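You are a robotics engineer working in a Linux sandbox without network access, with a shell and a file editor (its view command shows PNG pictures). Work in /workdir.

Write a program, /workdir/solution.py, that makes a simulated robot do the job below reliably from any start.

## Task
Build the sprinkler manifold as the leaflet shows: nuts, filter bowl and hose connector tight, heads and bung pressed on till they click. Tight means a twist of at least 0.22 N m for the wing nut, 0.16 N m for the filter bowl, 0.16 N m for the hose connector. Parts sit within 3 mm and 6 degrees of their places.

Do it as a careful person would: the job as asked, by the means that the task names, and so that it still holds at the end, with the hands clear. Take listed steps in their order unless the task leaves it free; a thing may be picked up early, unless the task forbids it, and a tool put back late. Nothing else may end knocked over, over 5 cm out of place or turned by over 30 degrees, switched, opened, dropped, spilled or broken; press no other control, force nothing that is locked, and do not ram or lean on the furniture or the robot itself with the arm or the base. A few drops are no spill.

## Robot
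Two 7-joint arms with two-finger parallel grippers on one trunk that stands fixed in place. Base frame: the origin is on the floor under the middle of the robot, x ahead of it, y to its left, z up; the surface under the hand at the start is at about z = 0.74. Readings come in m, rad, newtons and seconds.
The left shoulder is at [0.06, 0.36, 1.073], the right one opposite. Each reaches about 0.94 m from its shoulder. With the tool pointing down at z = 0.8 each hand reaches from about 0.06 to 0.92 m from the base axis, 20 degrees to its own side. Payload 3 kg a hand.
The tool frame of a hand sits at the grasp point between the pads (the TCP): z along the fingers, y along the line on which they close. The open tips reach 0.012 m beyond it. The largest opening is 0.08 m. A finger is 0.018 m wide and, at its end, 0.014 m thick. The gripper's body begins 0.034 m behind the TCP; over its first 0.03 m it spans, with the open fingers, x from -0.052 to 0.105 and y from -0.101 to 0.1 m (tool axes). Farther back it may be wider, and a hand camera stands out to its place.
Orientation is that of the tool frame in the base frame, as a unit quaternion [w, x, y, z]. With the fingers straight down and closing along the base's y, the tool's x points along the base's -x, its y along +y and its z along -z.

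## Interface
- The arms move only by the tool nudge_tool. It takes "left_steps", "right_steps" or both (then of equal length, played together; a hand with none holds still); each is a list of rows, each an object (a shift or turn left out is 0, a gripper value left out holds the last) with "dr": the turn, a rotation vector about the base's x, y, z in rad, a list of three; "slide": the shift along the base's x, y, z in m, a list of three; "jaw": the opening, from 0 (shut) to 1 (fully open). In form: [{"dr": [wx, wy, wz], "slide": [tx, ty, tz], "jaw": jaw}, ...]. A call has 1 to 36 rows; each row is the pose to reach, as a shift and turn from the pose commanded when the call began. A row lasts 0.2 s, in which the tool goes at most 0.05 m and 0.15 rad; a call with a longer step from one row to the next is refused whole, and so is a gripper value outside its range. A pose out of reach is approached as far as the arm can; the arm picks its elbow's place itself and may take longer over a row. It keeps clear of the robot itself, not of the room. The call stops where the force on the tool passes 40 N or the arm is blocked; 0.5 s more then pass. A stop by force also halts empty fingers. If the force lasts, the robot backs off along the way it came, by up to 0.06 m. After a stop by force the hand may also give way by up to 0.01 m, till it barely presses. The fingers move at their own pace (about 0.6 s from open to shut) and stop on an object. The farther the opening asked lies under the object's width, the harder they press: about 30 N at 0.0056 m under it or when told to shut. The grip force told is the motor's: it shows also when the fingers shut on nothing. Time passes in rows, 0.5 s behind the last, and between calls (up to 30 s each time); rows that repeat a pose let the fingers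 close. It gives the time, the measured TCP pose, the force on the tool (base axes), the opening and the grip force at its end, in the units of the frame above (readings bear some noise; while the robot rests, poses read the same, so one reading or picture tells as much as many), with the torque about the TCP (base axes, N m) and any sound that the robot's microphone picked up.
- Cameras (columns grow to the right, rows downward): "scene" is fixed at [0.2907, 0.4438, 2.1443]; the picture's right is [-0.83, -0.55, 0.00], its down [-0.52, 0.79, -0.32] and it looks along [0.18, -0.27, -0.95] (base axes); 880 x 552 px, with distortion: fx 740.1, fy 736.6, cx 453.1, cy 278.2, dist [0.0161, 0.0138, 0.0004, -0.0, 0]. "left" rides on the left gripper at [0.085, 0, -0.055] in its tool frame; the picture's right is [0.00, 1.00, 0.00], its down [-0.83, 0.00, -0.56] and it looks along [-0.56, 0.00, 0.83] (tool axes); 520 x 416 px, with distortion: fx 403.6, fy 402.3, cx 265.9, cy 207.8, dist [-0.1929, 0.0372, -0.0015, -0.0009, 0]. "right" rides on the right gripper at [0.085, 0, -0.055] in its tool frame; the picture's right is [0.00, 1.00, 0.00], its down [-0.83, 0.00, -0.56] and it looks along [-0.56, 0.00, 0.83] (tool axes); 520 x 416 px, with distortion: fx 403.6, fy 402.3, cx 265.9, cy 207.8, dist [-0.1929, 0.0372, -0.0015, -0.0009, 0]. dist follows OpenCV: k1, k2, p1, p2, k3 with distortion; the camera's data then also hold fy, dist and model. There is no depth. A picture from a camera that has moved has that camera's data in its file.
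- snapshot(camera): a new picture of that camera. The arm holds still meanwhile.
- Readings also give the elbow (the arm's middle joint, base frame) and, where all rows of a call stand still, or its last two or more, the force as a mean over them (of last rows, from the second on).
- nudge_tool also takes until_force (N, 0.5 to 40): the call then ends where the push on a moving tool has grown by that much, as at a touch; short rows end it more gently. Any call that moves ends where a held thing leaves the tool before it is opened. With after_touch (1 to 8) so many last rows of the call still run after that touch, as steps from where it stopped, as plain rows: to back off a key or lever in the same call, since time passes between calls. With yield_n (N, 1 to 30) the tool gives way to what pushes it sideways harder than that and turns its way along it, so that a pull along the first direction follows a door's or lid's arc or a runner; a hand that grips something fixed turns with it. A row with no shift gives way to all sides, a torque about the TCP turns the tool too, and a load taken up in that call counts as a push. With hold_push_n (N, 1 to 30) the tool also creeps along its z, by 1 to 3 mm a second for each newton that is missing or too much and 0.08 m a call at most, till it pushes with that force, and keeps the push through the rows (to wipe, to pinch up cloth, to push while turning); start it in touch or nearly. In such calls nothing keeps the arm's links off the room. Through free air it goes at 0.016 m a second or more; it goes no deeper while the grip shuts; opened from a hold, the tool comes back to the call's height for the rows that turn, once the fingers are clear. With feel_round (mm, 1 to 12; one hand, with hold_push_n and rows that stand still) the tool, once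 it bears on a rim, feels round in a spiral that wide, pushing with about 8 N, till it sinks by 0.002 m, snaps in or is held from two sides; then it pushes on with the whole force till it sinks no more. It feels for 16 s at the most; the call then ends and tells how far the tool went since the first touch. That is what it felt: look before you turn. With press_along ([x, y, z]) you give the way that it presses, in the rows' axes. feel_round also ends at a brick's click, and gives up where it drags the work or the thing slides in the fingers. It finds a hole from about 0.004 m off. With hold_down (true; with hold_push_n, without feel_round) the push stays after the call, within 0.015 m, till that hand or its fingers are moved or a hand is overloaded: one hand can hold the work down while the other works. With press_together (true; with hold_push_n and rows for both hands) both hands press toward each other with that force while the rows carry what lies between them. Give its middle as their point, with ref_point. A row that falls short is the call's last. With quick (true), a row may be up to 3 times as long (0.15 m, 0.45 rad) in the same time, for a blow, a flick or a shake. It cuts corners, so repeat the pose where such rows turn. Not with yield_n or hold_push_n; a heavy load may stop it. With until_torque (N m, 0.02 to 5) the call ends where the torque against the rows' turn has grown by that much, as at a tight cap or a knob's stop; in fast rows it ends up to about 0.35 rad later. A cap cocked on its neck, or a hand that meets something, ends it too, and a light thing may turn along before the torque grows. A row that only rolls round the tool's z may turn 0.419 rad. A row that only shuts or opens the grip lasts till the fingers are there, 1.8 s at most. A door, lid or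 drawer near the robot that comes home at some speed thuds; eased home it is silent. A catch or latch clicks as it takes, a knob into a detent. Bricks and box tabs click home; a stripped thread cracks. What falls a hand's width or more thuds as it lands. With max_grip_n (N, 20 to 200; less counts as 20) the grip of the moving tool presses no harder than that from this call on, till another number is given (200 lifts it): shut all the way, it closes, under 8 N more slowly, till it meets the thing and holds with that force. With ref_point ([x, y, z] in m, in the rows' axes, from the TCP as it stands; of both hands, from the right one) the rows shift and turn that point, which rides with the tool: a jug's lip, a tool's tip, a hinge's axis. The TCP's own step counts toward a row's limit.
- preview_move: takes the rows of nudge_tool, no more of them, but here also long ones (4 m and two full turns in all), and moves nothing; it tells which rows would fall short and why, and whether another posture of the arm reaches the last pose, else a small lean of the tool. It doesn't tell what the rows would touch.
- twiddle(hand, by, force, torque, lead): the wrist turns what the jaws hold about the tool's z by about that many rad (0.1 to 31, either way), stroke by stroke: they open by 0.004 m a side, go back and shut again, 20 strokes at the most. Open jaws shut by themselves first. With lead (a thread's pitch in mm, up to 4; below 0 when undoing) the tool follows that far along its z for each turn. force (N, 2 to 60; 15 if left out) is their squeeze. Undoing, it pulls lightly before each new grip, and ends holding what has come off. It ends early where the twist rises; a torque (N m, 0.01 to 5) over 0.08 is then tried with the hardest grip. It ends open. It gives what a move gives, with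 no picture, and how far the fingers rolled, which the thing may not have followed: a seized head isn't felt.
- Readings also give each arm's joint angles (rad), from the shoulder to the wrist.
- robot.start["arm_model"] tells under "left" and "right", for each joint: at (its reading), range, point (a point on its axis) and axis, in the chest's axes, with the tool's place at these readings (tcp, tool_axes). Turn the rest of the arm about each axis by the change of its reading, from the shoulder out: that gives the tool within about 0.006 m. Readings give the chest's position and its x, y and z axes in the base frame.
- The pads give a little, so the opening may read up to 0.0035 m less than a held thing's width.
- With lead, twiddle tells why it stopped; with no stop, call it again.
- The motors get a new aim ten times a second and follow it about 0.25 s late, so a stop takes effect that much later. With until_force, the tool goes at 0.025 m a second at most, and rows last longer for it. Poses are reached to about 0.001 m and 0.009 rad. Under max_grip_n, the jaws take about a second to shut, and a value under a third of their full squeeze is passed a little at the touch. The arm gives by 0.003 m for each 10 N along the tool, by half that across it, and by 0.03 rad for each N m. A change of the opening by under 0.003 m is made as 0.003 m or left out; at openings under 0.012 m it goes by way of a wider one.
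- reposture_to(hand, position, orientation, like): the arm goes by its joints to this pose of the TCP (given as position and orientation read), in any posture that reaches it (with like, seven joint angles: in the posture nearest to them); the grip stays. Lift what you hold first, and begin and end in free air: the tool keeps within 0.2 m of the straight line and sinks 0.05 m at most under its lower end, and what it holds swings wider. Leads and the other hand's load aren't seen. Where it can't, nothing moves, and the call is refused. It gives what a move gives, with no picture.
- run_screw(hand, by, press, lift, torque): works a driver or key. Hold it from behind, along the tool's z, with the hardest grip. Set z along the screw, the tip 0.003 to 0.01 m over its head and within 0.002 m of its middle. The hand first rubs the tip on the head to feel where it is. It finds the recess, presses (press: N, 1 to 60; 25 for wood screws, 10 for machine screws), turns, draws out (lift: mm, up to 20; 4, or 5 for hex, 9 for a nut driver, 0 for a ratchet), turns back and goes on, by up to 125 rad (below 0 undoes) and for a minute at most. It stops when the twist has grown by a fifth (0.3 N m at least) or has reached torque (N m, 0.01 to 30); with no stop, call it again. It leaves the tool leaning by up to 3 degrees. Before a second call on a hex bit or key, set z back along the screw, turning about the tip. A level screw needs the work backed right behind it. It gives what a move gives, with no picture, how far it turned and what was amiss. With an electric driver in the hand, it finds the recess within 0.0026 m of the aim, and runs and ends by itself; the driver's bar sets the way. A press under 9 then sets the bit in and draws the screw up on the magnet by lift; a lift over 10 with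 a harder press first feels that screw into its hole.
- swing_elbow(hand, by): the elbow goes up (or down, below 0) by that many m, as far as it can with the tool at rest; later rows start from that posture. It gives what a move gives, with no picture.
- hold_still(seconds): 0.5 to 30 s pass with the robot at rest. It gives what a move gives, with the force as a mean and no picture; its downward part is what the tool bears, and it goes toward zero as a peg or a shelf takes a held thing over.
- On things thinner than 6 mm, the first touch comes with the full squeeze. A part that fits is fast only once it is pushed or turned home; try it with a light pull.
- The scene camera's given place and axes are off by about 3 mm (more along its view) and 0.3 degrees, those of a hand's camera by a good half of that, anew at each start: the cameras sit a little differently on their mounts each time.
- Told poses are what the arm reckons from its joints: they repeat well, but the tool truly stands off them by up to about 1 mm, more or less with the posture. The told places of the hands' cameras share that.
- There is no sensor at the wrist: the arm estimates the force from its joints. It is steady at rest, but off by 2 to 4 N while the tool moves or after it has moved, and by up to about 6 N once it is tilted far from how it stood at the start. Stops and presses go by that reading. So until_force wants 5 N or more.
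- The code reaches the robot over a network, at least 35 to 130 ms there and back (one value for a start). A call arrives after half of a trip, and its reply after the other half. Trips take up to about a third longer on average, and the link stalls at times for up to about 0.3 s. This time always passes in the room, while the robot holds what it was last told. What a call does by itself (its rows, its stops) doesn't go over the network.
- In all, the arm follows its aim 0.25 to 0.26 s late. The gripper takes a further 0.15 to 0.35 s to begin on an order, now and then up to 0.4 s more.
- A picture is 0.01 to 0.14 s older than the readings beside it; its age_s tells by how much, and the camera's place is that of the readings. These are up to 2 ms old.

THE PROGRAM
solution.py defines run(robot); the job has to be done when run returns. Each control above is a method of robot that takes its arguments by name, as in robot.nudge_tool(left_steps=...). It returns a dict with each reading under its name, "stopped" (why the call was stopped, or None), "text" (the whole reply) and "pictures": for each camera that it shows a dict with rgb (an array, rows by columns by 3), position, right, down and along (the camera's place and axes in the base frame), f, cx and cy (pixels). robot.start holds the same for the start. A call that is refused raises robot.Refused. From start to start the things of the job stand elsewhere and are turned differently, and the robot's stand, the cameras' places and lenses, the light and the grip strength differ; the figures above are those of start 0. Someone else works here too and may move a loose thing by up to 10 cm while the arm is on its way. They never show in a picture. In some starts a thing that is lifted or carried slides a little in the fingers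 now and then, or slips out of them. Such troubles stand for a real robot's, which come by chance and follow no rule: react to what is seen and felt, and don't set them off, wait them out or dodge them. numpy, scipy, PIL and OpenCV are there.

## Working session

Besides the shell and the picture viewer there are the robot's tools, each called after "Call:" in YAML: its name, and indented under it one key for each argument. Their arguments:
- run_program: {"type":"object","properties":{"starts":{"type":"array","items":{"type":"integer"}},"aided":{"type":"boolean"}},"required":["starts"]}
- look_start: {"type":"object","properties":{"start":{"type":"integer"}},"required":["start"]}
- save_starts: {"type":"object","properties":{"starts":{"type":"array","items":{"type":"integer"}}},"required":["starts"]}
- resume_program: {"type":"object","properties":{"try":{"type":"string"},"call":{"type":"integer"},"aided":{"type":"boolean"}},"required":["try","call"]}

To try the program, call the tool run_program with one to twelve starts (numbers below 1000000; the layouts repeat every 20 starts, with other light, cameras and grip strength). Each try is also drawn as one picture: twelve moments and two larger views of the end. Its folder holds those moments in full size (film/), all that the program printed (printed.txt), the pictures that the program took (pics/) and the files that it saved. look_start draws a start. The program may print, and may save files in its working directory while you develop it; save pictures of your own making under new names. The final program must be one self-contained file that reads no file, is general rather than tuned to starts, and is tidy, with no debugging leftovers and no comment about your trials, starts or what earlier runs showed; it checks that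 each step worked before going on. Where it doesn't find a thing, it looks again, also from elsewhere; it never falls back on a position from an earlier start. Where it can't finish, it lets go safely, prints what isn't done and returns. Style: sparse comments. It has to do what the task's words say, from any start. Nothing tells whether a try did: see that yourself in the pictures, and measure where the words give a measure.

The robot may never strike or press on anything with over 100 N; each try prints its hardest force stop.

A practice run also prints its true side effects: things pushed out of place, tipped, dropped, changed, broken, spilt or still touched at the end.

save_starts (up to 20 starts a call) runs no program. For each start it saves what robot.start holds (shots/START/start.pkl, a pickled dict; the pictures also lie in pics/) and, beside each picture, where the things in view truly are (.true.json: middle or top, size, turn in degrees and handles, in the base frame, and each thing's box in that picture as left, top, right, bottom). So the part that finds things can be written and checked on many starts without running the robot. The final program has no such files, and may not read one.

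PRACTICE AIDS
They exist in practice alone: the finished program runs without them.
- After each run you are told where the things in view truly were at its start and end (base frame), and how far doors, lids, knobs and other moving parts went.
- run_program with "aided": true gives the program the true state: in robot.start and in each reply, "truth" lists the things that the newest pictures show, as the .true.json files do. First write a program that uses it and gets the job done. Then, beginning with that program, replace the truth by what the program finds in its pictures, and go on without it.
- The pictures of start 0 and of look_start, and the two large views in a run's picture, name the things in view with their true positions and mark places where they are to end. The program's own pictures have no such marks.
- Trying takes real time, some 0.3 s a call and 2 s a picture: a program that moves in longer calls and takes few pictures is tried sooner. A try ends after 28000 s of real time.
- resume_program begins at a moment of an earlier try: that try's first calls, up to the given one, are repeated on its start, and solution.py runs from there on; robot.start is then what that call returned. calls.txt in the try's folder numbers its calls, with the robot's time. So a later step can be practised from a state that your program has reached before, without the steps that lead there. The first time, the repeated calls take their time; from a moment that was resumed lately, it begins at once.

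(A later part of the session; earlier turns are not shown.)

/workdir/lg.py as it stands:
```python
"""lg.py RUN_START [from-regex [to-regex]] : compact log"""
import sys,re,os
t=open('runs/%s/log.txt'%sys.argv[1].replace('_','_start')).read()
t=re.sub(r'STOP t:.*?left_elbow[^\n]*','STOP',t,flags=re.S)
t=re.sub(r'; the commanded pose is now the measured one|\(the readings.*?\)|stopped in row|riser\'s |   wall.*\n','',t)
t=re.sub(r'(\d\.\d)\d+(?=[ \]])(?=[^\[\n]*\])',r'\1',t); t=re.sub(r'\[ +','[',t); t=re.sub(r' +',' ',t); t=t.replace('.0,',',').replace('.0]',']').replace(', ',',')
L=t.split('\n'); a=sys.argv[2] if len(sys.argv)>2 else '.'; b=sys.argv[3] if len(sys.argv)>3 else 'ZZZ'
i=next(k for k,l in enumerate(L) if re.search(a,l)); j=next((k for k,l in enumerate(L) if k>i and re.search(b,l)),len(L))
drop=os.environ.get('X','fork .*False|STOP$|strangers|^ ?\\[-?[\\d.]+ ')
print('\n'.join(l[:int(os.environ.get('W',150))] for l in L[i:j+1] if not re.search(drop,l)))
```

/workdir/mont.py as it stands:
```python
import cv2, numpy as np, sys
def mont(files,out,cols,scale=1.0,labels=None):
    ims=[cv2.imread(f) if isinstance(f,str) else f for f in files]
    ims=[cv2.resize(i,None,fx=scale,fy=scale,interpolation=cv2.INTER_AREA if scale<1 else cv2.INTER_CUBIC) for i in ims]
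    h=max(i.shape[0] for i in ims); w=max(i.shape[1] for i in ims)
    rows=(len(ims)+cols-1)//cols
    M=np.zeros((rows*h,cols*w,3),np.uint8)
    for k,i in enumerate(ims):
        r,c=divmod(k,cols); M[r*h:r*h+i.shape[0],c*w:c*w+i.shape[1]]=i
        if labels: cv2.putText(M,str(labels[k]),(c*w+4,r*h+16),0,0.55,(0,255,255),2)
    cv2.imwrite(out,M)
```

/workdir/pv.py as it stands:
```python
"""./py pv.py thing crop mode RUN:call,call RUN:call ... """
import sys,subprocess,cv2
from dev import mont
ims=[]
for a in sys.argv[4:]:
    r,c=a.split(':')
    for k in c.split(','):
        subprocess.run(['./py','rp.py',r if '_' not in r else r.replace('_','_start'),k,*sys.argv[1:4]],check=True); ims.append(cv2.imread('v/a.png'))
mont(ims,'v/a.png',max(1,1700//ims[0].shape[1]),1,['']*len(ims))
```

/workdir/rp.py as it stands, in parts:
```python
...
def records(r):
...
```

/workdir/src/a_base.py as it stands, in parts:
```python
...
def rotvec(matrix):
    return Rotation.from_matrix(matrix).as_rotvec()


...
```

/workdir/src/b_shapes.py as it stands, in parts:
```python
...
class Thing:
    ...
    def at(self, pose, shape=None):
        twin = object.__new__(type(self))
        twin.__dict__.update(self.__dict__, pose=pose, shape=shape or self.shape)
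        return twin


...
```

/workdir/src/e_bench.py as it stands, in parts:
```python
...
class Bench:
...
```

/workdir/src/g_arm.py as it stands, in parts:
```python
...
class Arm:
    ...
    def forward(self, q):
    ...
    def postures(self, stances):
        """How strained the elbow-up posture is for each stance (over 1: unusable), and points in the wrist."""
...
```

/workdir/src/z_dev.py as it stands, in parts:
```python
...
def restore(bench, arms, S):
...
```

```bash
cd /workdir && for s in 61 65; do echo "#### $s"; X='fork .*False|STOP$|strangers|^ ?\[-?[\d.]+ |set down|survey: missing \[\] weak \[\]|turned.*False' python3 lg.py 038_$s "== filter bowl" "== short grommet"; done | grep -v "hold\|picked"
```

```text
#### 61
== filter bowl call 65 t 130.0 cpu 23
[68][70] inspect filter bowl [(0.77,90,-216,[-315,4,21])]
 move filter bowl left -36/38 -60/-44 3.99 False 8
[72] hover 0.7 [0.4 1. ] [-0.1 -0.1 0.1]
[83][85] inspect filter bowl [(0.79,0,0,[-55,-147,32])]
 move filter bowl left -30/0 -15/0 8.37 True 0
[87] hover 0.78 [0.9 1. ] [0.1 -0.0 0]
 push 7 4.2/10 [-0.3 -0]
[99] seen 0.77 0.96 [-0.0 0.0 5.9] -4.29 t 188.8
 screw left {'pitch': 0} 55.0 -95.0
 turned 1077.23 True 0.0 [0.6 -0.4 2. ] 42.2
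 turned 1078.85 True 0.18 [1.5 0. 0.6] 42.5
[140] seen 0.72 0.99 [-0.0 -0.1 -0.2] -4.71 t 311.0
== bung call 140 t 311.0 cpu 27
[143][145] inspect bung [(0.84,0,0,[-191,-165,13])]
 move bung right 75/20 -45/20 6.55 True 0
[148] hover 0.64 [0.9 1. ] [0.1 0.1 0]
 push 7 12.5/14 [0.3 0.2]
 push 13 12.6/14 [0.3 0.2]
 heard snap 352.9
 push 20 13.5/14 [0.4 -0.4]
[162] seen 0.7 0.68 [-0.0 0.0 0] -5.26 t 355.2
== hose connector call 162 t 355.2 cpu 29
[165][167] inspect hose connector [(0.8,90,-2,[-254,-15,16])]
 move hose connector left -91/0 85/0 3.56 False 90
[169] hover 0.72 [0.8 1. ] [0.0 -0.2 0]
[180][182] inspect hose connector [(0.81,90,-184,[-65,-153,16])]
 move hose connector right -4/38 120/-49 4.07 False 3
[185] hover 0.68 [0.7 1. ] [0.0 -0.4 0.2]
[196][198] inspect hose connector [(0.76,0,0,[-1,-126,24])]
 move hose connector left -30/0 -60/0 8.38 True 0
[201] hover 0.07 [0. 1.] [0. 0.1 -0]
!! the hose connector is not where it was call 201
[204][206] inspect hose connector []
!! the hose connector is not where it was call 206
[219][221] inspect hose connector [(0.76,90,-265,[-92,-134,16])]
 move hose connector left -84/35 -90/-48 4.37 False 7
[224] hover 0.7 [0.8 1. ] [-0.1 0.2 -0.1 ]
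[235][237] inspect hose connector [(0.74,0,0,[-58,-151,24])]
 move hose connector left -30/0 -60/0 8.13 True 0
[239] hover 0.69 [0.9 1. ] [0.1 -0.5 0.1]
 track 0.66 [1.1 -0.3 -0.1] -0.23
 push 7 8.2/14 [-0.1 -0.1]
[251] seen 0.75 0.97 [0.1 -0.0 5.5] -5.4 t 539.8
 screw left {'pitch': 10} -50.0 -135.0
 turned 1092.29 True -0.15 [-1.2 -1.1 -0.2] 30.0
 turned 1104.28 True 0.13 [2.4 -0.5 0.4] 30.0
[312] seen 0.72 0.93 [0.1 0.2 0.6] -5.54 t 710.3
== short grommet call 312 t 710.3 cpu 39
#### 65
== filter bowl call 67 t 151.2 cpu 24
[70][72] inspect filter bowl [(0.81,90,-192,[-241,0,21])]
 move filter bowl left -102/0 -93/0 3.03 False 90
[74] hover 0.8 [0.9 1. ] [-0.4 -0.6 0.2]
!! the filter bowl is not in the grip (50.2 mm) call 77
[82][84] inspect filter bowl [(0.83,90,-194,[-235,34,21])]
 move filter bowl left -103/0 -93/0 3.03 False 90
[86] hover 0.82 [1. 1.] [-0.7 -0.5 0.2]
!! the filter bowl is not in the grip (49.5 mm) call 89
[94][96] inspect filter bowl [(0.83,90,-194,[-228,68,21])]
 move filter bowl left -14/-10 -3/-10 3.39 False 90
[98] hover 0.77 [0.9 1. ] [0.0 0.1 0]
[109][111] inspect filter bowl [(0.75,90,-4,[-60,-109,21])]
[114][116][119][121] survey: missing [] weak [('bung',0.61)]
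 move filter bowl right -3/0 176/0 3.05 False 90
[123] hover 0.62 [1. 1.] [0.1 0.4 0]
[134][136] inspect filter bowl [(0.85,90,-4,[-59,-135,21])]
 move filter bowl left -3/-30 -120/52 4.38 False 8
[139] hover 0.9 [0.9 1. ] [0.0 0.1 0]
[150][152] inspect filter bowl [(0.7,180,0,[-22,-170,32])]
 move filter bowl right 120/33 120/-57 4.41 False 90
[155] hover 0.47 [0.9 1. ] [-0.5 -0.9 -0.5]
!! the hand met something over the filter bowl call 157
[161][163] inspect filter bowl [(0.78,0,0,[-21,-170,32])]
 move filter bowl right 45/0 30/0 8.24 True 0
[165] hover 0.74 [0.9 1. ] [-0.0 -0.1 0]
 push 7 4.2/10 [0.0 0.1]
[177] seen 0.74 0.98 [-0.0 0.0 5.9] -3.38 t 376.2
 screw left {'pitch': 0} 50.0 -100.0
 turned 1079.85 True 0.04 [-0.7 1. 0.6] 41.6
 turned 1084.46 True 0.27 [1.3 1.2 0. ] 41.6
[218] seen 0.73 0.99 [-0.0 0.0 -0.2] -3.81 t 496.8
== bung call 218 t 496.8 cpu 41
[221][223] inspect bung [(0.64,0,0,[-410,5,13])]
 move bung left -105/10 -45/10 7.47 True 0
[225] hover 0.69 [0.5 1. ] [0.0 -0.3 0]
 push 7 12.4/14 [0.8 -0.5]
 push 13 12.2/14 [0.1 0.1]
 heard snap 537.1
 push 20 13.6/14 [0.3 -0.3]
[239] seen 0.73 0.61 [0.0 0. 0.1] -3.98 t 539.3
== hose connector call 239 t 539.3 cpu 42
[242][244] inspect hose connector [(0.78,90,-1,[-381,-74,16])]
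 move hose connector left 0/-48 -120/35 4.85 False 7
[246] hover 0.66 [0.7 0.8] [-0.6 -0.1 -0]
[257][259] inspect hose connector [(0.75,0,0,[-123,-151,24])]
 move hose connector left -30/0 -60/0 7.83 True 0
[261] hover 0.68 [0.9 1. ] [0.2 -0.0 0]
 push 7 7.7/14 [0.1 0.2 ]
[273] seen 0.71 0.95 [0.1 0.0 5.5] -3.94 t 602.9
 screw left {'pitch': 10} -55.0 -135.0
 turned 1079.07 True -0.1 [-0.5 0.9 -0.4] 30.4
 turned 1083.69 True 0.13 [-2.5 0.1 0.2] 30.7
[338] seen 0.68 0.84 [0.1 0.2 0.6] -3.82 t 774.2
== short grommet call 338 t 774.2 cpu 46
```

```bash
cd /workdir && export X='STOP$|strangers|^ ?\[-?[\d.]+ |survey: missing \[\] weak \[\]|turned.*False|hover'; echo 64; python3 lg.py 038_64 "== filter bowl" | grep "move\|!!"; echo 69; python3 lg.py 038_69 "== short grommet" 
```

```text
64
 move filter bowl left -33/35 -90/-51 4.58 False 4
 move filter bowl left -15/0 -15/0 8.42 True 0
 move bung left -165/10 -30/10 6.72 True 0
 move hose connector left -1/-45 -120/35 4.51 False 10
 move hose connector left -15/0 -45/0 8.02 True 0
 move short grommet left -15/10 -45/10 7.61 True 0
 move medium grommet left -45/10 -45/10 7.04 True 0
 move long grommet right 0/0 30/0 8.07 False 0
 move long grommet left -30/0 -60/0 8.57 True 0
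69
== short grommet call 46 t 100.0 cpu 22
[49][51] inspect short grommet [(0.93,0,0,[205,-169,11])]
 move short grommet right 15/0 30/0 7.97 True 0
[57] picked 0.77 26.4 [0.0 0.1 -0]
[59] hold 0.18 [-0.1 -0.0 -0] 0.2 [-0.5 -0.0 -2.1] 0.51 [0.0 0.8]
!! the short grommet does not sit right in the hand call 59
 set down False -8.11
[68][70] inspect short grommet []
!! the short grommet is not where it was call 70
[73][75] inspect short grommet [(0.91,0,0,[433,-192,11])]
 move short grommet right -15/0 30/0 7.84 True 0
[81] picked 0.57 26.4 [-0.0 0.1 0]
[83] hold 0.23 [0.2 0.0 0.1] 0.58 [1.5 -0.0 1.6 ] -0.16 [1. 0.8]
!! the short grommet slipped out of the hand call 86
[90][93] inspect short grommet [(0.73,79,-99,[463,-15,2])]
 move short grommet right -98/-51 90/28 3.09 True 0
[99] picked 0.57 26.2 [0.3 0.3 1.1]
[101] hold 0.12 [0.1 -0.0 0] 0.26 [-2.9 0.0 -1.4] 2.86 [1. 0.8]
!! the short grommet does not sit right in the hand call 101
 set down False -6.44
[109][111] inspect short grommet [(0.88,180,0,[47,-131,11])]
[114][116][119][121] survey: missing ["long grommet"] weak []
 move short grommet left -120/-51 0/39 3.31 False 90
[127] picked 0.77 24.9 [-0.3 -0.1 0]
 set down True -2.02
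[134][136] inspect short grommet [(0.69,79,-1,[60,-131,14])]
[139][141][144][146] survey: missing ["long grommet"] weak []
 move short grommet right 0/-30 120/37 4.04 False 12
[152] picked 0.43 26.5 [0.3 -0.2 0.3]
 set down False -7.9
[159][161] inspect short grommet [(0.93,0,0,[-54,-149,11])]
 move short grommet right 30/0 30/0 8.59 True 0
[167] picked 0.56 24.4 [0.5 0.0 0.4]
[169] hold 0.15 [0.3 0.2 0.2] 0.27 [-0.8 0.0 1.1] -9.01 [1. 0.8]
!! the short grommet does not sit right in the hand call 169
 set down True -5.71
[178][180] inspect short grommet [(0.92,0,0,[60,-135,11])]
[183][185][188][190] survey: missing ["long grommet"] weak []
 move short grommet right 30/0 30/0 8.34 True 0
[197] picked 0.72 26.2 [0.1 -0.0 0]
[199] hold 0.22 [-0.3 0.0 -0.2] 0.27 [0.8 -0. -2.1] 1.8 [0.9 0.8]
!! the short grommet does not sit right in the hand call 199
!!CRASH xception occurred:

Traceback (most recent call last):
 File "exp",line 14,in experiment
 File "solution.py",line 1850,in mount
 self.recover()
 ~~~~~~~~~~~~^^
 File "solution.py",line 1824,in recover
 self.set_down(arm,move.place)
 ~~~~~~~~~~~~~^^^^^^^^^^^^^^^^^
 File "solution.py",line 1549,in set_down
 touched = arm.move(moved(place,-0.008 * UP),step=0.0015,until_force=6)
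 File "solution.py",line 1024,in move
 self.send(rows,jaw,**options)
 ~~~~~~~~~^^^^^^^^^^^^^^^^^^^^^^
 File "solution.py",line 1017,in send
 raise Trouble(f"the {self.part.name} slipped out of the hand")
<run_path>.Trouble: the short grommet slipped out of the hand

!!FAILED short grommet
== medium grommet call 204 t 398.6 cpu 38
[207][209] inspect medium grommet [(0.47,0,0,[186,-150,11])]
!! the medium grommet is not where it was call 209
[213][215][218][220] survey: missing ["long grommet"] weak []
[222][224] inspect medium grommet [(0.7,79,28,[60,-126,14])]
[227][229][232][234] survey: missing ["long grommet"] weak []
 move medium grommet right 28/-30 120/37 4.7 False 12
[240] picked 0.63 26.2 [0.5 -0.2 0.7]
 set down True -5.51
[247][249] inspect medium grommet [(0.91,0,0,[0,-152,11])]
 move medium grommet right 30/0 15/0 8.43 True 0
[255] picked 0.64 24.8 [-0.2 0.0 -0.2]
[257] hold 0.48 [0.8 0.0 0.5] 0.56 [1.1 0.0 0.4] -0.66 [1. 0.8]
 push 7 7.9/13 [0.4 -0.5]
[263] seen 0.77 1.0 [0.1 -0.3 10.8] 1.92 t 501.2
!! the right arm was stopped: 31 (right hand): the force on the tool passed its limit at 43 N call 266
[271][272] seen 0.91 0.84 [-0.0 0.0 0.7] 2.03 t 517.0
!! the right arm was stopped: 19 (right hand): the force on the tool passed its limit at 103 N call 274
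[279][280] seen 0.9 0.84 [0.0 -0.0 0.8] 2.18 t 530.7
 pressed -0.65
[285] seen 0.9 0.84 [-0.1 -0.1 1] 2.56 t 540.4
== long grommet call 285 t 540.4 cpu 44
[287][289] inspect long grommet [(0.92,0,0,[259,-151,11])]
 move long grommet right 15/-10 165/-10 7.34 True 0
[295] picked 0.68 26.2 [0.6 0.0 -0.4]
[297] hold 0.63 [-0.0 -0.0 -0] 0.64 [0.5 -0.0 -0.6 ] -0.11 [1. 0.8]
 push 7 7.2/13 [0.7 0.1]
[303] seen 0.8 0.95 [0.0 0.3 10.6] 2.68 t 570.2
 pressed -0.46
[309] seen 0.89 0.84 [-0.0 -0.0 -0.1] 2.6 t 587.1
== short riser call 309 t 587.1 cpu 46
[311][313] inspect short riser [(0.77,0,0,[400,-52,40])]
 move short riser right 0/0 30/0 8.64 True 0
[319] picked 0.72 13.8 [-0.3 0.3 0.1]
[321] hold 0.76 [-0.1 -0.2 -0] 0.77 [-0.4 -0.2 0] -0.2 [0.6 0.7]
 push 7 -8.2/19 [-0.1 0.5]
[326] hold 0.75 [-1.4 0.0 -0.1] 0.76 [-1.4 0.0 -0.1] -1.12 [0.6 0.7]
 offset [-1 0]
 push 7 -2.7/19 [0.5 -0.5]
[331] hold 0.76 [-0.7 -0.2 -0.1] 0.76 [-0.6 -0.1 -0.1] -0.47 [0.6 0.7]
 offset [1 0]
 push 7 -0.9/19 [0.7 -0.4]
 push 13 18.1/19 [0.1 -0.3]
 push 20 18.8/19 [0.2 -0.8]
 push 27 18.9/19 [1.0 -1]
[340] track 0.67 [-0.0 -1.1 -0] -0.48
 seen 0.72 0.83 [-0.0 -0.0 0.7] 1.88 t 640.8
== medium riser call 340 t 640.8 cpu 48
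[343][345] inspect medium riser [(0.87,0,0,[236,35,56]),(0.87,0,0,[236,35,56])]
 move medium riser right 45/0 15/0 8.59 True 0
[351] picked 0.75 13.6 [-0.3 -0.1 -0.2]
[353] hold 0.73 [-0.0 0.1 -0] 0.73 [-0.0 0.1 -0] 0.01 [0.6 0.8]
 push 7 2.5/19 [0.7 0]
 push 13 4.5/19 [0.7 0]
 push 20 18.7/19 [1.8 0.4]
 push 27 18.9/19 [1.9 0.2]
[362] seen 0.72 0.71 [0.0 -0.1 1.7 ] 1.4 t 684.5
 pressed 0.78
[368] seen 0.72 0.8 [-0.0 0.0 2] 1.34 t 695.8
!! the medium riser is not right down call 368
[371][372] seen 0.79 0.87 [0.0 0.2 1.6] 1.31 t 699.5
 pressed 0.89
[377] seen 0.67 0.85 [-0.0 0.0 2] 1.39 t 710.6
!! the medium riser is not right down call 377
[380][381] seen 0.77 0.86 [0.0 0.3 1.5] 1.38 t 714.4
 pressed 0.83
TIME 383
```

```bash
cd /workdir && export X='STOP$|strangers|^ ?\[-?[\d.]+ |survey: missing \[\] weak \[\]|turned.*False|hover|inspect|push|track|seen'; for s in 71 75 64 61; do echo $s; python3 lg.py 038_$s "== short grommet" "== short riser" | grep "picked\|hold\|!!" | cut -c1-70 | paste - - ; done; echo 80;  X='STOP$|strangers|^ ?\[-?[\d.]+ |survey|hover' python3 lg.py 038_80 "== short grommet" "== long grommet" | cut -c1-100
cat > raw.py <<'E'
"""raw.py cols scale RUN_START:calls ... : raw pictures"""
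from rp import *
ims=[];lab=[]
for a in sys.argv[3:]:
    r,c=a.split(':'); R=records(r.replace('_','_start'))
    for k in c.split(','):
        im=cv2.imread(R[int(k)][3]['file'])[::-1,::-1]; ims.append((255*(im/255.)**float(os.environ.get('G',0.75))).astype(np.uint8)); lab.append(r[4:]+':'+k)
mont(ims,'v/a.png',int(sys.argv[1]),float(sys.argv[2]),lab)
E
./py raw.py 4 0.8 038_69:57,59,81,83,167,169,197,199,99,101,263,271
```

```text
71
[58] picked 0.77 24.7 [0.1 -0.0 0.3]	[60] hold 0.73 [-0.0 0.0 -0] 0.73 [0.6 0.0 -0.6] -0.09 [0.9 0.8]
[82] picked 0.72 26.6 [0.5 -0.1 0]	[84] hold 0.66 [0.6 0.2 0.4] 0.69 [1.0 0.2 0.2] 0.03 [1. 0.8]
[106] picked 0.65 25.0 [-0.2 0.1 0.1]	[108] hold 0.31 [0.3 -0.1 0.1] 0.67 [1.6 -0.1 1.1] 0.27 [0.9 0.8]
75
[57] picked 0.62 24.5 [-0.4 0.1 0.4]	[59] hold 0.43 [0.4 0.0 0.2] 0.6 [1.8 0.0 1] 0.94 [1. 0.8]
[82] picked 0.53 26.0 [-0.1 -0.0 -0.5]	[84] hold 0.16 [-0.2 -0.0 -0.1] 0.28 [-2.0 -0.0 -1.5] 3.61 [0.1 0.8]
!! the medium grommet does not sit right in the hand call 84	!! the medium grommet is not where it was call 94
[105] picked 0.73 25.4 [0.0 -0.2 0]	[107] hold 0.74 [0.1 -0.1 0] 0.75 [0.4 -0.1 -0.1] 0.05 [0.9 0.8]
[139] picked 0.64 26.4 [0.0 -0.0 -0.4]	[155] picked 0.37 24.5 [0.5 -0.2 0]
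[169] picked 0.78 25.1 [0.0 0.1 0.3]	[171] hold 0.73 [0.0 -0.0 0] 0.74 [0.3 -0.0 -0.1] 0.2 [0.9 0.8]
64
[272] picked 0.74 26.2 [0.1 0.1 0.5 ]	[274] hold 0.74 [0.2 0.2 0.1] 0.74 [0.5 0.2 0. ] 0.13 [1. 0.8]
[298] picked 0.68 26.2 [-0.7 0.2 0]	[300] hold 0.66 [0.2 0.1 0.1] 0.67 [0.6 0.1 -0] -0.05 [1. 0.9]
[323] picked 0.76 26.2 [0.2 0.5 0.1]	[339] picked 0.75 26.4 [0.2 0.3 -1. ]
[341] hold 0.72 [0.2 0.3 0.1] 0.72 [0.0 0.3 0.3] 0.19 [0.9 0.8]	
61
[323] picked 0.71 25.5 [0.0 0.2 0.8 ]	!! the right arm was stopped: it fell short call 324
[340] picked 0.67 26.3 [0.2 -0.1 0]	!! the right arm was stopped: it fell short call 341
80
== short grommet call 47 t 105.7 cpu 23
[50][52] inspect short grommet [(0.93,0,0,[254,-119,11])]
 move short grommet left -45/0 -30/0 8.71 True 0
[59] picked 0.64 25.9 [0.4 0.0 -0]
[61] hold 0.33 [0.4 0.0 0.2] 0.6 [1.7 0.0 0.8] 0.14 [1. 0.8]
!! the short grommet slipped out of the hand call 64
[68][70] inspect short grommet [(0.9,0,0,[189,-169,11])]
 move short grommet left -45/0 -30/0 8.56 True 0
[76] picked 0.73 26.4 [0.0 -0.0 0.4]
[78] hold 0.2 [-0.1 0.1 -0] 0.21 [-0.6 0.0 -1] -3.57 [0.5 0.8]
!! the short grommet does not sit right in the hand call 78
 set down True 0.61
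[86][88] inspect short grommet [(0.78,79,-211,[4,-117,14])]
 move short grommet right 149/-48 105/31 2.42 True 0
[96] picked 0.47 24.5 [0.4 0.1 0.5]
[98] hold 0.14 [-0.0 0.0 -0] 0.31 [4.3 0.1 2.3] 3.95 [0.7 1. ]
!! the short grommet does not sit right in the hand call 98
 set down False -6.02
[106][108] inspect short grommet [(0.92,0,0,[356,-187,11])]
 move short grommet left -60/10 -90/10 7.68 True 0
[115] picked 0.8 26.4 [0.5 -0.2 0.4]
[117] hold 0.17 [0.0 -0.0 0] 0.22 [-3.1 0.0 -4.3] -2.3 [0.7 0.8]
!! the short grommet does not sit right in the hand call 117
 set down False -7.55
[125][127] inspect short grommet [(0.71,79,31,[-116,-130,14])]
 move short grommet left -149/20 -30/-51 4.13 False 8
[133] picked 0.65 26.6 [0.1 -0.0 -0.7]
!! the short grommet slipped out of the hand call 134
[138][140] inspect short grommet [(0.76,79,-241,[2,-124,14])]
 move short grommet right 119/-38 120/29 4.3 False 12
[156] picked 0.51 26.4 [0.6 0.2 -0.1]
!! the short grommet slipped out of the hand call 158
!!FAILED short grommet
== medium grommet call 160 t 340.8 cpu 38
[163][165] inspect medium grommet [(0.76,79,-196,[-70,-188,14])]
 move medium grommet right 164/-48 105/31 2.23 True 0
[172] picked 0.59 24.5 [0.4 -0.0 0.6 ]
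[174] hold 0.54 [0.5 -0.0 0.3] 0.73 [0.4 0. 1] -2.78 [1. 0.8]
 track 0.64 [0.1 1.3 -0.2] 0.33
 push 7 8.2/13 [-1.1 0]
[180] seen 0.28 0.94 [-0.0 -0.0 2.9] -6.16 t 378.9
!! the medium grommet is not in its place call 180
!! the medium grommet was not found call 212
[215][217] inspect medium grommet [(0.48,0,0,[61,-151,11])]
!! the medium grommet is not where it was call 217
!! the medium grommet was not found call 250
[253][255] inspect medium grommet [(0.69,79,-71,[117,-127,14])]
 move medium grommet left 19/0 -96/0 3.16 False 79
!! the medium grommet is not in the grip (12.7 mm) call 261
[266][268] inspect medium grommet [(0.61,79,-74,[105,-109,14])]
 move medium grommet left 16/0 -96/0 3.16 False 79
!! the medium grommet is not in the grip (13.0 mm) call 273
!!FAILED medium grommet
== long grommet call 275 t 554.8 cpu 51
```

View /workdir/v/a.png

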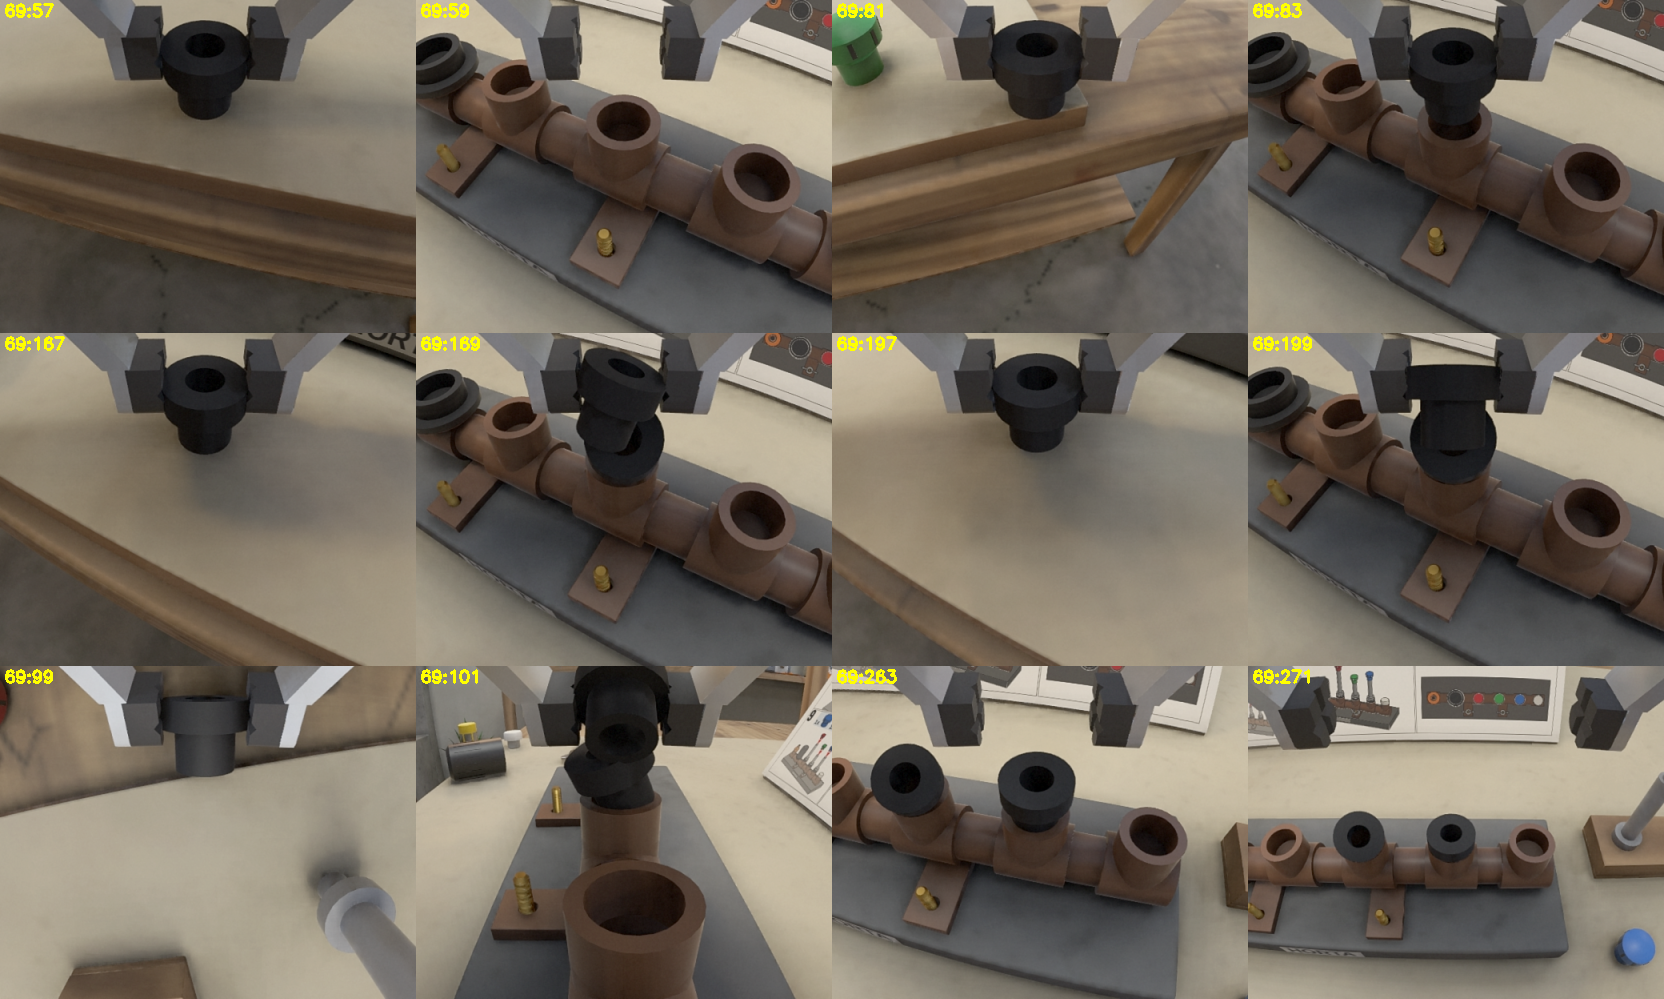

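```bash
cd /workdir && for r in 031 032; do grep -A14 "== short riser's grommet" runs/${r}_start3/log.txt | grep "picked\|hold\|!!\|push" | cut -c1-120; done; sed -n '264,275p' runs/038_start69/calls.txt | cut -c1-330; grep -A9 "STOP" runs/038_start69/log.txt | grep elbow | cut -c1-200; echo; for s in 75 61; do grep -B3 -A10 "STOP" runs/038_start$s/log.txt | grep -v "^left_[pofgj]\|STOP" | cut -c1-200 | head -16; done
```

```text
[548]  picked 0.84 24.7 [-0.1  -0.14  0.11]
[550]  hold 0.46 [-0.1  -0.09 -0.06] 0.6 [-3.61  0.3   1.38] -1.84 [0.97 0.72]
  push 7 -2.37 [ 0.33 -0.44] [0 0] [0.2 0.7 1. ]
  push 13 -2.44 [ 0.33 -0.44] [0 0] [-1.4  0.1  0.9]
!! the short riser's grommet is not in its place call 557
[569]  picked 0.87 25.9 [-0.21  0.2  -0.31]
264 502.4 s nudge_tool
265 504.5 s nudge_tool
266 511.1 s nudge_tool
267 512.2 s nudge_tool
268 513.3 s nudge_tool
269 514.6 s nudge_tool
270 517.0 s nudge_tool
271 517.0 s snapshot
272 517.1 s snapshot
273 520.9 s nudge_tool
274 525.5 s nudge_tool
275 526.8 s nudge_tool
left_elbow: [0.0469, 0.3541 [ 0.78 -0.1   0.84 15.06  0.1   0.13] [ 0.78 -0.1   0.82 15.   -0.   -0.  ]
left_elbow: [0.0469, 0. [ 0.78 -0.1   0.85 15.06  0.31  0.27] [ 0.78 -0.1   0.82 15.    0.    0.  ]

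[210]  seen 0.77 0.68 [-0.09 -0.11  1.15] -0.51 t 455.1
== medium riser call 210 t 455.1 cpu 35
   wall 13.8
left_elbow: [0.0429, 0 [  0.76  -0.08   1.   -28.71   0.5    0.11] [  0.76  -0.07   1.   -35.22   0.     0.  ]
!! the right arm was stopped: it fell short call 215
left_elbow: [0.0429, 0 [  0.76  -0.09   1.01 -29.18   0.42   0.25] [  0.76  -0.08   1.03 -28.71   0.5    0.11]
!!CRASH pped}")
<run_path>.Trouble: the right arm was stopped: it fell short
--
    raise Trouble(f"the {self.side} arm was stopped: {self.stopped}")
<run_path>.Trouble: the right arm was stopped: it fell short

left_elbow: [0.0429, 0.371, [  0.76  -0.09   1.03 -29.18   0.42   0.25] [  0.76  -0.09   1.04 -29.18   0.42   0.25]
 move short riser's grommet right 150/10 30/10 7.02 True 0
[319]  hover 0.81 [0.99 1.  ] [ 0.33  0.25 -0.07]
[323]  picked 0.71 25.5 [0.02 0.24 0.8 ]
left_elbow: [0.027, 0.453, [ 0.76 -0.03  0.87 40.72  6.9   5.13] [ 0.78  0.01  0.86 30.    8.66  5.  ]
!! the right arm was stopped: it fell short call 324
  set down True -0.97
--
 move short riser's grommet right 180/10 30/10 7.23 True 0
[336]  hover 0.83 [1. 1.] [ 0.4  -0.02 -0.16]
[340]  picked 0.67 26.3 [ 0.23 -0.17  0.08]
left_elbow: [0.0268, 0.45 [ 0.77 -0.04  0.88 51.28  6.32  4.31] [ 0.78  0.01  0.86 30.    8.66  5.  ]
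!! the right arm was stopped: it fell short call 341
TIME 341
```

```bash
cd /workdir && tail -8 runs/038_start75/calls.txt; tail -4 runs/038_start61/calls.txt; cat > t18.py <<'E'
from rp import *
for r,ks in (('038_start75',None),('038_start61',None)):
    R=records(r)
    for k in list(R)[-22:]:
        d,side,pic,S=R[k]
        if side!='right': continue
        B=Bench(); A=[object.__new__(Arm) for _ in range(2)]; restore(B,A,S); a=A[1]
        st,_=a.postures(a.at[None]); pts=a.forward(a.q)[2]
        print(r[-2:],k,a.at.round(2),'elbow',a.elbow.round(2),'model',pts[0,3].round(2),a.q[0].round(2))
print(a.limits.T)
E
./py t18.py; ls runs/038_start75/film; ./py -c "
from dev import *
import glob
mont([cv2.imread(f) for r in (75,61) for f in sorted(glob.glob('runs/038_start%d/film/*'%r))[-2:]],'v/a.png',2,0.8,['']*4)"
```

```text
212 464.1 s nudge_tool
213 464.2 s snapshot
214 467.4 s nudge_tool
215 468.3 s nudge_tool
216 469.1 s nudge_tool
217 470.1 s nudge_tool
218 470.9 s nudge_tool
219 472.0 s nudge_tool
338 772.7 s nudge_tool
339 773.8 s nudge_tool
340 773.9 s snapshot
341 779.1 s nudge_tool
75 133 [  0.65  -0.29   0.87 -35.2   -9.82   6.95] elbow [ 0.27 -0.27  1.3 ] model [ 0.28 -0.34  1.32] [0.09 0.48 0.   1.93 0.17 0.9  0.59]
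75 135 [  0.65  -0.29   0.81 120.06 -19.02  32.9 ] elbow [ 0.33 -0.38  1.26] model [ 0.33 -0.37  1.26] [-0.04  0.71  0.01  1.73  0.6   1.16 -2.5 ]
75 139 [  0.65  -0.29   0.77 120.04 -19.    32.92] elbow [ 0.34 -0.38  1.24] model [ 0.34 -0.37  1.23] [-0.04  0.8   0.01  1.7   0.62  1.11 -2.53]
75 146 [ 0.62  0.05  0.87 34.78  0.03  0.01] elbow [ 0.23 -0.15  1.26] model [ 0.27 -0.21  1.27] [ 0.63  0.67 -0.    1.63 -0.    0.84  0.02]
75 148 [  0.62   0.07   0.87 -35.21   0.03   0.02] elbow [ 0.21 -0.12  1.23] model [ 0.27 -0.2   1.26] [ 0.66  0.72 -0.    1.55 -0.    0.88  1.27]
75 213 [ 0.76 -0.17  1.   34.8   0.07 -0.  ] elbow [ 0.34 -0.39  1.24] model [ 0.3  -0.29  1.28] [ 0.27  0.63 -0.    1.33 -0.    1.18 -0.34]
61 215 [ 0.62 -0.11  1.09 -4.77 -9.96  0.86] elbow [ 0.2  -0.23  1.34] model [ 0.22 -0.3   1.35] [0.39 0.29 0.   1.61 0.08 1.39 0.45]
61 217 [ 0.61 -0.34  1.09 -4.76 -9.96  0.86] elbow [ 0.18 -0.31  1.37] model [ 0.18 -0.36  1.38] [0.02 0.11 0.   1.85 0.02 1.35 0.1 ]
61 219 [ 0.64  0.14  0.87 30.27 -0.03  0.05] elbow [ 0.25 -0.12  1.19] model [ 0.29 -0.16  1.2 ] [0.71 0.92 0.   1.18 0.   1.04 0.18]
61 221 [  0.64   0.16   0.87 -39.69   0.04  -0.01] elbow [ 0.25 -0.1   1.15] model [ 0.29 -0.15  1.17] [ 0.73  1.   -0.    1.02 -0.    1.11  1.42]
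61 315 [  0.59  -0.36   0.87  30.22 -10.36  -6.06] elbow [ 0.24 -0.52  1.29] model [ 0.24 -0.35  1.34] [ 0.03  0.34 -0.    2.15 -0.13  0.84 -0.4 ]
61 317 [  0.59  -0.36   0.87 -39.75  -9.2    7.67] elbow [ 0.23 -0.51  1.31] model [ 0.24 -0.37  1.34] [-0.03  0.33  0.    2.17  0.18  0.81  0.53]
61 319 [  0.59  -0.36   0.82 150.    -8.71   5.  ] elbow [ 0.24 -0.61  1.18] model [ 0.27 -0.36  1.33] [-0.02  0.43  0.    2.17  0.13  0.71 -2.74]
61 323 [  0.59  -0.36   0.78 149.98  -8.71   5.02] elbow [ 0.25 -0.61  1.16] model [ 0.29 -0.36  1.3 ] [-0.02  0.53  0.    2.15  0.14  0.62 -2.75]
61 332 [  0.72  -0.34   0.87  30.34 -10.36  -6.08] elbow [ 0.33 -0.52  1.17] model [ 0.32 -0.35  1.27] [ 0.06  0.68 -0.    1.57 -0.11  1.08 -0.42]
61 334 [  0.7   -0.33   0.87 -19.7    0.     0.02] elbow [ 0.29 -0.56  1.19] model [ 0.29 -0.35  1.3 ] [0.04 0.54 0.   1.86 0.   0.74 0.39]
61 336 [  0.72  -0.34   0.82 180.09 -10.    -0.01] elbow [ 0.33 -0.54  1.1 ] model [ 0.34 -0.35  1.25] [ 0.03  0.75  0.    1.57  0.01  0.99 -3.12]
61 340 [  0.72  -0.34   0.78 179.96 -10.    -0.02] elbow [ 0.33 -0.54  1.08] model [ 0.35 -0.35  1.22] [ 0.03  0.84  0.    1.55  0.01  0.93 -3.11]
[[-2.86234 -1.72788 -2.86234  0.10472 -2.86234 -0.57596 -3.64774]
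 [ 2.86234  1.72788  2.86234  3.03687  2.86234  3.12414  2.07694]]
00_0s.png
01_30s.png
02_48s.png
03_85s.png
04_106s.png
05_139s.png
06_169s.png
07_216s.png
08_258s.png
09_327s.png
10_387s.png
11_472s.png
```

View /workdir/v/a.png

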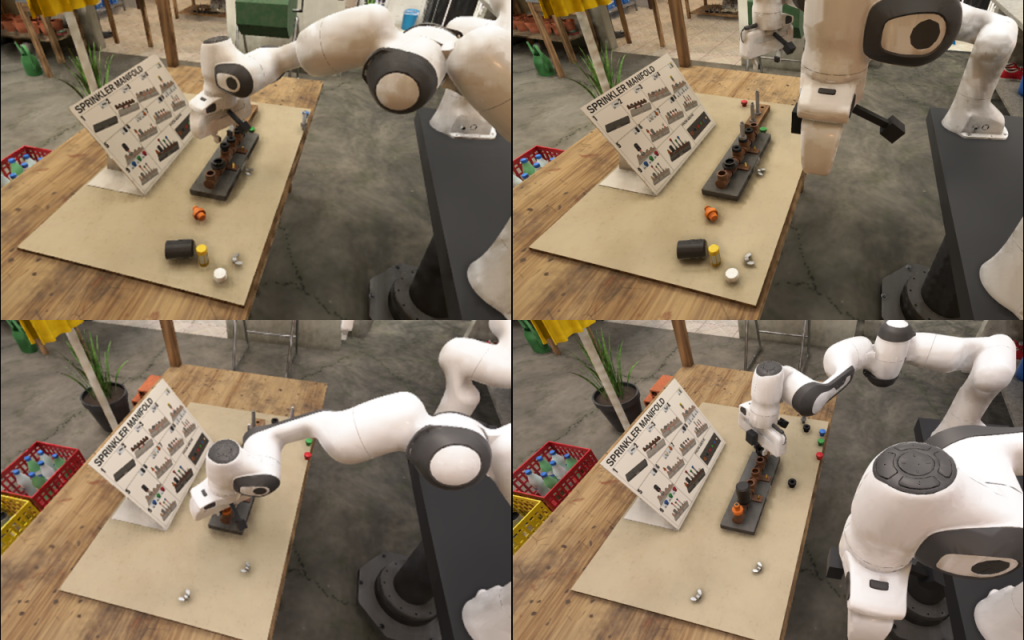

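```bash
cd /workdir && cat > t18.py <<'E'
from rp import *
from scipy.optimize import least_squares
for r in ('038_start75','038_start61','038_start80','038_start60'):
  R=records(r)
  for sd in ('right','left'):
    out=[]
    for k in list(R):
        d,side,pic,S=R[k]
        if side!=sd: continue
        B=Bench(); A=[object.__new__(Arm) for _ in range(2)]; restore(B,A,S); a=A[sd=='right']
        st,_=a.postures(a.at[None]); qm=a.q[0].copy()
        def res(q):
            t,Rr,pts,_=a.forward(q[None]); return np.r_[t[0]-a.pose.p,0.3*rotvec(Rr[0]@a.pose.R.T),pts[0,3]-a.elbow]
        s=least_squares(res,qm); out.append('%d:%.2f/%.1f/%.2f'%(k,s.x[0],s.x[1],s.x[2]))
    print(r[-2:],sd,' '.join(out[-14:] if r[-2:] in('75','61') and sd=='right' else out[::6]))
E
./py t18.py
```

```text
75 right 99:0.41/1.0/-0.51 101:0.47/1.2/-0.62 105:0.45/1.2/-0.60 107:0.63/1.1/-0.29 113:0.62/1.1/-0.29 127:0.74/0.5/-0.39 129:0.58/0.3/-0.54 131:0.53/0.5/-0.42 133:0.58/0.6/-0.53 135:-0.08/0.7/0.06 139:-0.09/0.8/0.07 146:1.02/0.7/-0.47 148:1.17/0.8/-0.66 213:-0.37/0.9/1.00
75 left 2:0.11/-0.1/0.15 30:0.50/0.4/-0.10 71:0.39/1.0/-0.05 161:0.33/0.6/0.03 183:0.25/0.9/0.08 204:0.32/1.0/0.09
61 right 196:0.91/0.7/-0.37 198:1.06/0.8/-0.56 215:1.12/0.4/-0.88 217:1.02/0.2/-1.08 219:1.05/1.0/-0.54 221:1.10/1.1/-0.69 315:-1.01/0.7/1.10 317:-1.02/0.6/1.01 319:-1.22/1.2/1.28 323:-1.18/1.2/1.19 332:-0.77/1.2/1.22 334:-0.95/1.1/1.23 336:-0.84/1.4/1.37 340:-0.82/1.5/1.31
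61 left 2:0.27/-0.1/-0.00 30:0.81/0.3/-0.22 49:0.18/0.6/-0.26 68:0.21/0.8/-0.27 87:0.50/0.5/-0.09 143:0.36/0.5/-0.22 180:0.48/0.5/-0.13 212:0.05/0.4/-0.23 243:1.00/0.8/-0.62
80 right 4:0.15/-0.1/0.11 35:0.69/0.5/-0.01 92:0.87/0.6/-0.07 150:0.21/-0.2/-0.25 172:1.03/0.7/-0.10 199:0.02/-0.5/0.29 230:0.04/0.1/0.65 255:0.11/0.3/0.34 340:-0.02/0.3/0.12 376:0.31/0.1/0.38 401:0.34/0.4/0.10
80 left 2:0.13/-0.1/0.13 30:0.67/0.2/-0.01 70:0.74/0.6/0.18 111:0.92/1.0/0.21 133:-0.24/0.8/0.61 190:-0.04/0.0/-0.04 215:0.46/0.5/0.24 239:0.24/0.4/0.30 270:0.40/0.8/0.38 295:0.24/0.6/0.55 315:-0.19/0.0/0.11 350:0.37/0.7/0.40 381:-0.17/0.0/0.80 412:0.26/1.0/0.53 435:0.20/0.9/0.64
60 right 4:0.16/-0.1/0.10 35:0.68/0.5/-0.00 66:0.58/0.7/0.18 168:0.62/0.6/0.01 210:0.55/0.7/0.02 248:0.86/1.3/0.13 273:0.83/0.5/-0.09
60 left 2:0.16/-0.1/0.09 30:0.68/0.2/-0.03 373:0.37/0.7/0.27
```

```bash
cd /workdir && X='STOP$|strangers|^ ?\[-?[\d.]+ |survey|hover|inspect|picked|hold|!!' python3 lg.py 038_71 "== short grommet" "== long riser" | cut -c1-62 | awk '/== short riser/{r=1} /== medium riser/{n=0} r&&/seen|pressed/{n++; if(n>4) next} {print}' | paste - - | column -t -s$'\t'; ./py -c "
from rp import *
R=records('038_start71'); print([k for k in R if 130<k<160], [k for k in R if k>215][:9])"
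```

```text
[132, 141, 147, 150, 151, 156, 159] [220, 223, 224, 229, 232, 233, 238, 241, 242]bash: column: command not found
```

```bash
cd /workdir && X='STOP$|strangers|^ ?\[-?[\d.]+ |survey|hover|inspect|picked|hold|!!' python3 lg.py 038_71 "== short grommet" "== long riser" | cut -c1-62 | awk '/== short riser/{r=1} /== medium riser/{n=0} r&&/seen|pressed/{n++; if(n>4) next} {print}' ; ./py pv.py "short riser" 190 o 038_71:147,150,156
```

```text
== short grommet call 47 t 112.2 cpu 28
 move short grommet right 15/0 15/0 7.59 True 0
 push 7 6.5/13 [0.3 0.4]
[66] seen 0.82 1.0 [-0.0 0.1 9.3] 0.56 t 142.7
 pressed -0.78
[72] seen 0.87 0.84 [-0.0 -0.0 0.2] -0.23 t 155.9
== medium grommet call 72 t 155.9 cpu 31
 move medium grommet right 15/0 30/0 7.91 True 0
 push 7 8.2/13 [0.4 -0.2]
[90] seen 0.81 1.0 [0.1 -0.2 11.9] -0.23 t 184.9
 pressed -0.5
[96] seen 0.9 0.85 [-0.0 0.0 0] 0.33 t 198.7
== long grommet call 96 t 198.7 cpu 33
 move long grommet right 45/10 30/10 7.15 True 0
 push 7 8.0/13 [-0.2 -0.3]
[114] seen 0.84 0.99 [0.0 -0.0 10.8] 0.42 t 226.9
 pressed -0.62
[120] seen 0.89 0.82 [-0.0 -0.1 -0] 0.46 t 240.3
== short riser call 120 t 240.3 cpu 35
 move short riser right 0/10 15/10 7.67 True 0
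 push 7 3.0/19 [0.3 0.6]
 push 13 5.7/19 [0.3 0.6]
 push 20 18.8/19 [1.0 0.2]
 push 27 18.7/19 [1.6 -0]
[141] track 0.67 [-2.4 -0.9 -0.1] -0.21
 seen 0.7 0.89 [0. 0.1 1.6] 0.25 t 286.5
 pressed 0.67
[147] seen 0.7 0.9 [0.0 0.2 2.1] 0.28 t 298.0
[150][151] seen 0.71 0.86 [0.0 0.4 2] 0.25 t 302.1
== medium riser call 193 t 377.4 cpu 41
 move medium riser right 45/0 15/0 8.51 True 0
 push 7 4.3/19 [0.2 0.3]
 push 13 18.7/19 [0.8 0.2]
 push 20 18.7/19 [0.0 -0.2]
 push 27 18.9/19 [2.0 0.3]
[214] track 0.73 [-1.4 -0.6 -0.1 ] -0.5
 seen 0.7 0.97 [-0.0 0.2 2.1] -0.1 t 420.1
 pressed 0.99
[220] seen 0.5 0.96 [-0.0 0.2 2.6] -0.16 t 431.6
[223][224] seen 0.46 0.87 [-0.0 0.2 2.1] -0.2 t 435.3
== long riser call 266 t 511.8 cpu 47
```

View /workdir/v/a.png

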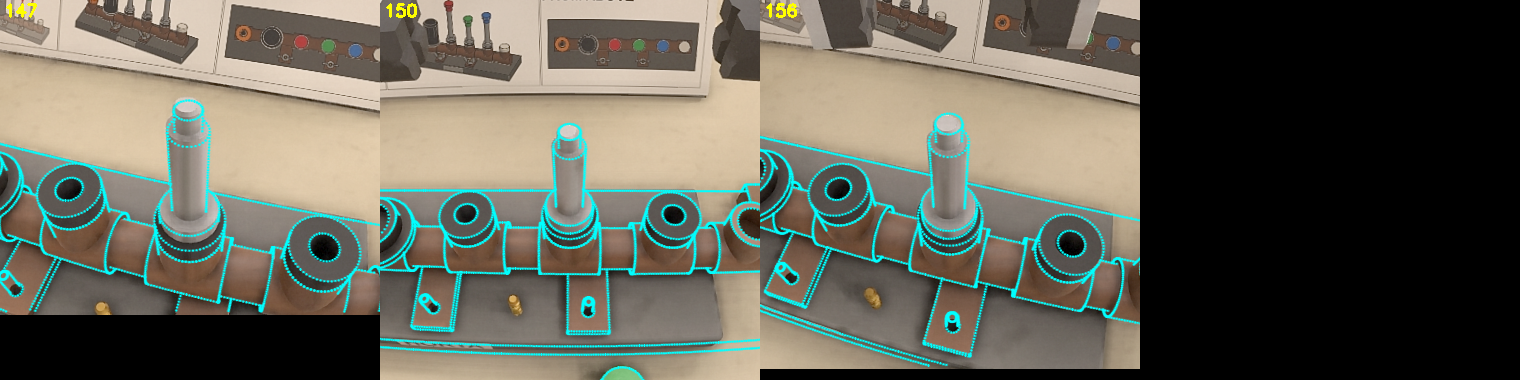

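```bash
cd /workdir && python3 lg.py 038_71 "." "== short grommet"; grep -l refind runs/038*/log.txt; grep -h refind runs/038*/log.txt | cut -c1-150; ./py pv.py "slab" 0 o 038_71:2,4,11,23,41 && cp v/a.png v/b.png && ./py rp.py 038_start71 2,4 "" 0 c && ./py -c "
import cv2,numpy as np
a=cv2.imread('v/a.png');b=cv2.imread('v/b.png'); b[416:832,1040:1560]=a[:416,:520]; cv2.imwrite('v/a.png',b)"
```

```text
[2][4][7][9][11] calib right [0.6 -1.7 -1.2] 0.42
[14][16][19][21][23] calib left [-0.7 -0.6 -1.6] 0.49
[26][28] survey: missing [] weak []
== pipe call 28 t 56.3 cpu 24
[30][32] inspect pipe [(0.72,0,-90,[-40,-147,23]),(0.72,0,-90,[-40,-147,23])]
 move pipe right 0/10 0/10 7.09 True 0
[35] hover 0.66 [0.7 0.6] [0. 0.6 0.1]
[39] picked 0.63 28.7 [0.1 -0.0 -0.4]
[41] hold 0.69 [0.1 0.1 0.2] 0.69 [0.0 0.1 0.4] 0.27 [0.4 0.4]
 push 7 21.8/22 [0.5 -0.2]
[47] seen 0.68 0.89 [0.3 -0.5 0.7] -89.58 t 112.2
== short grommet call 47 t 112.2 cpu 28
```

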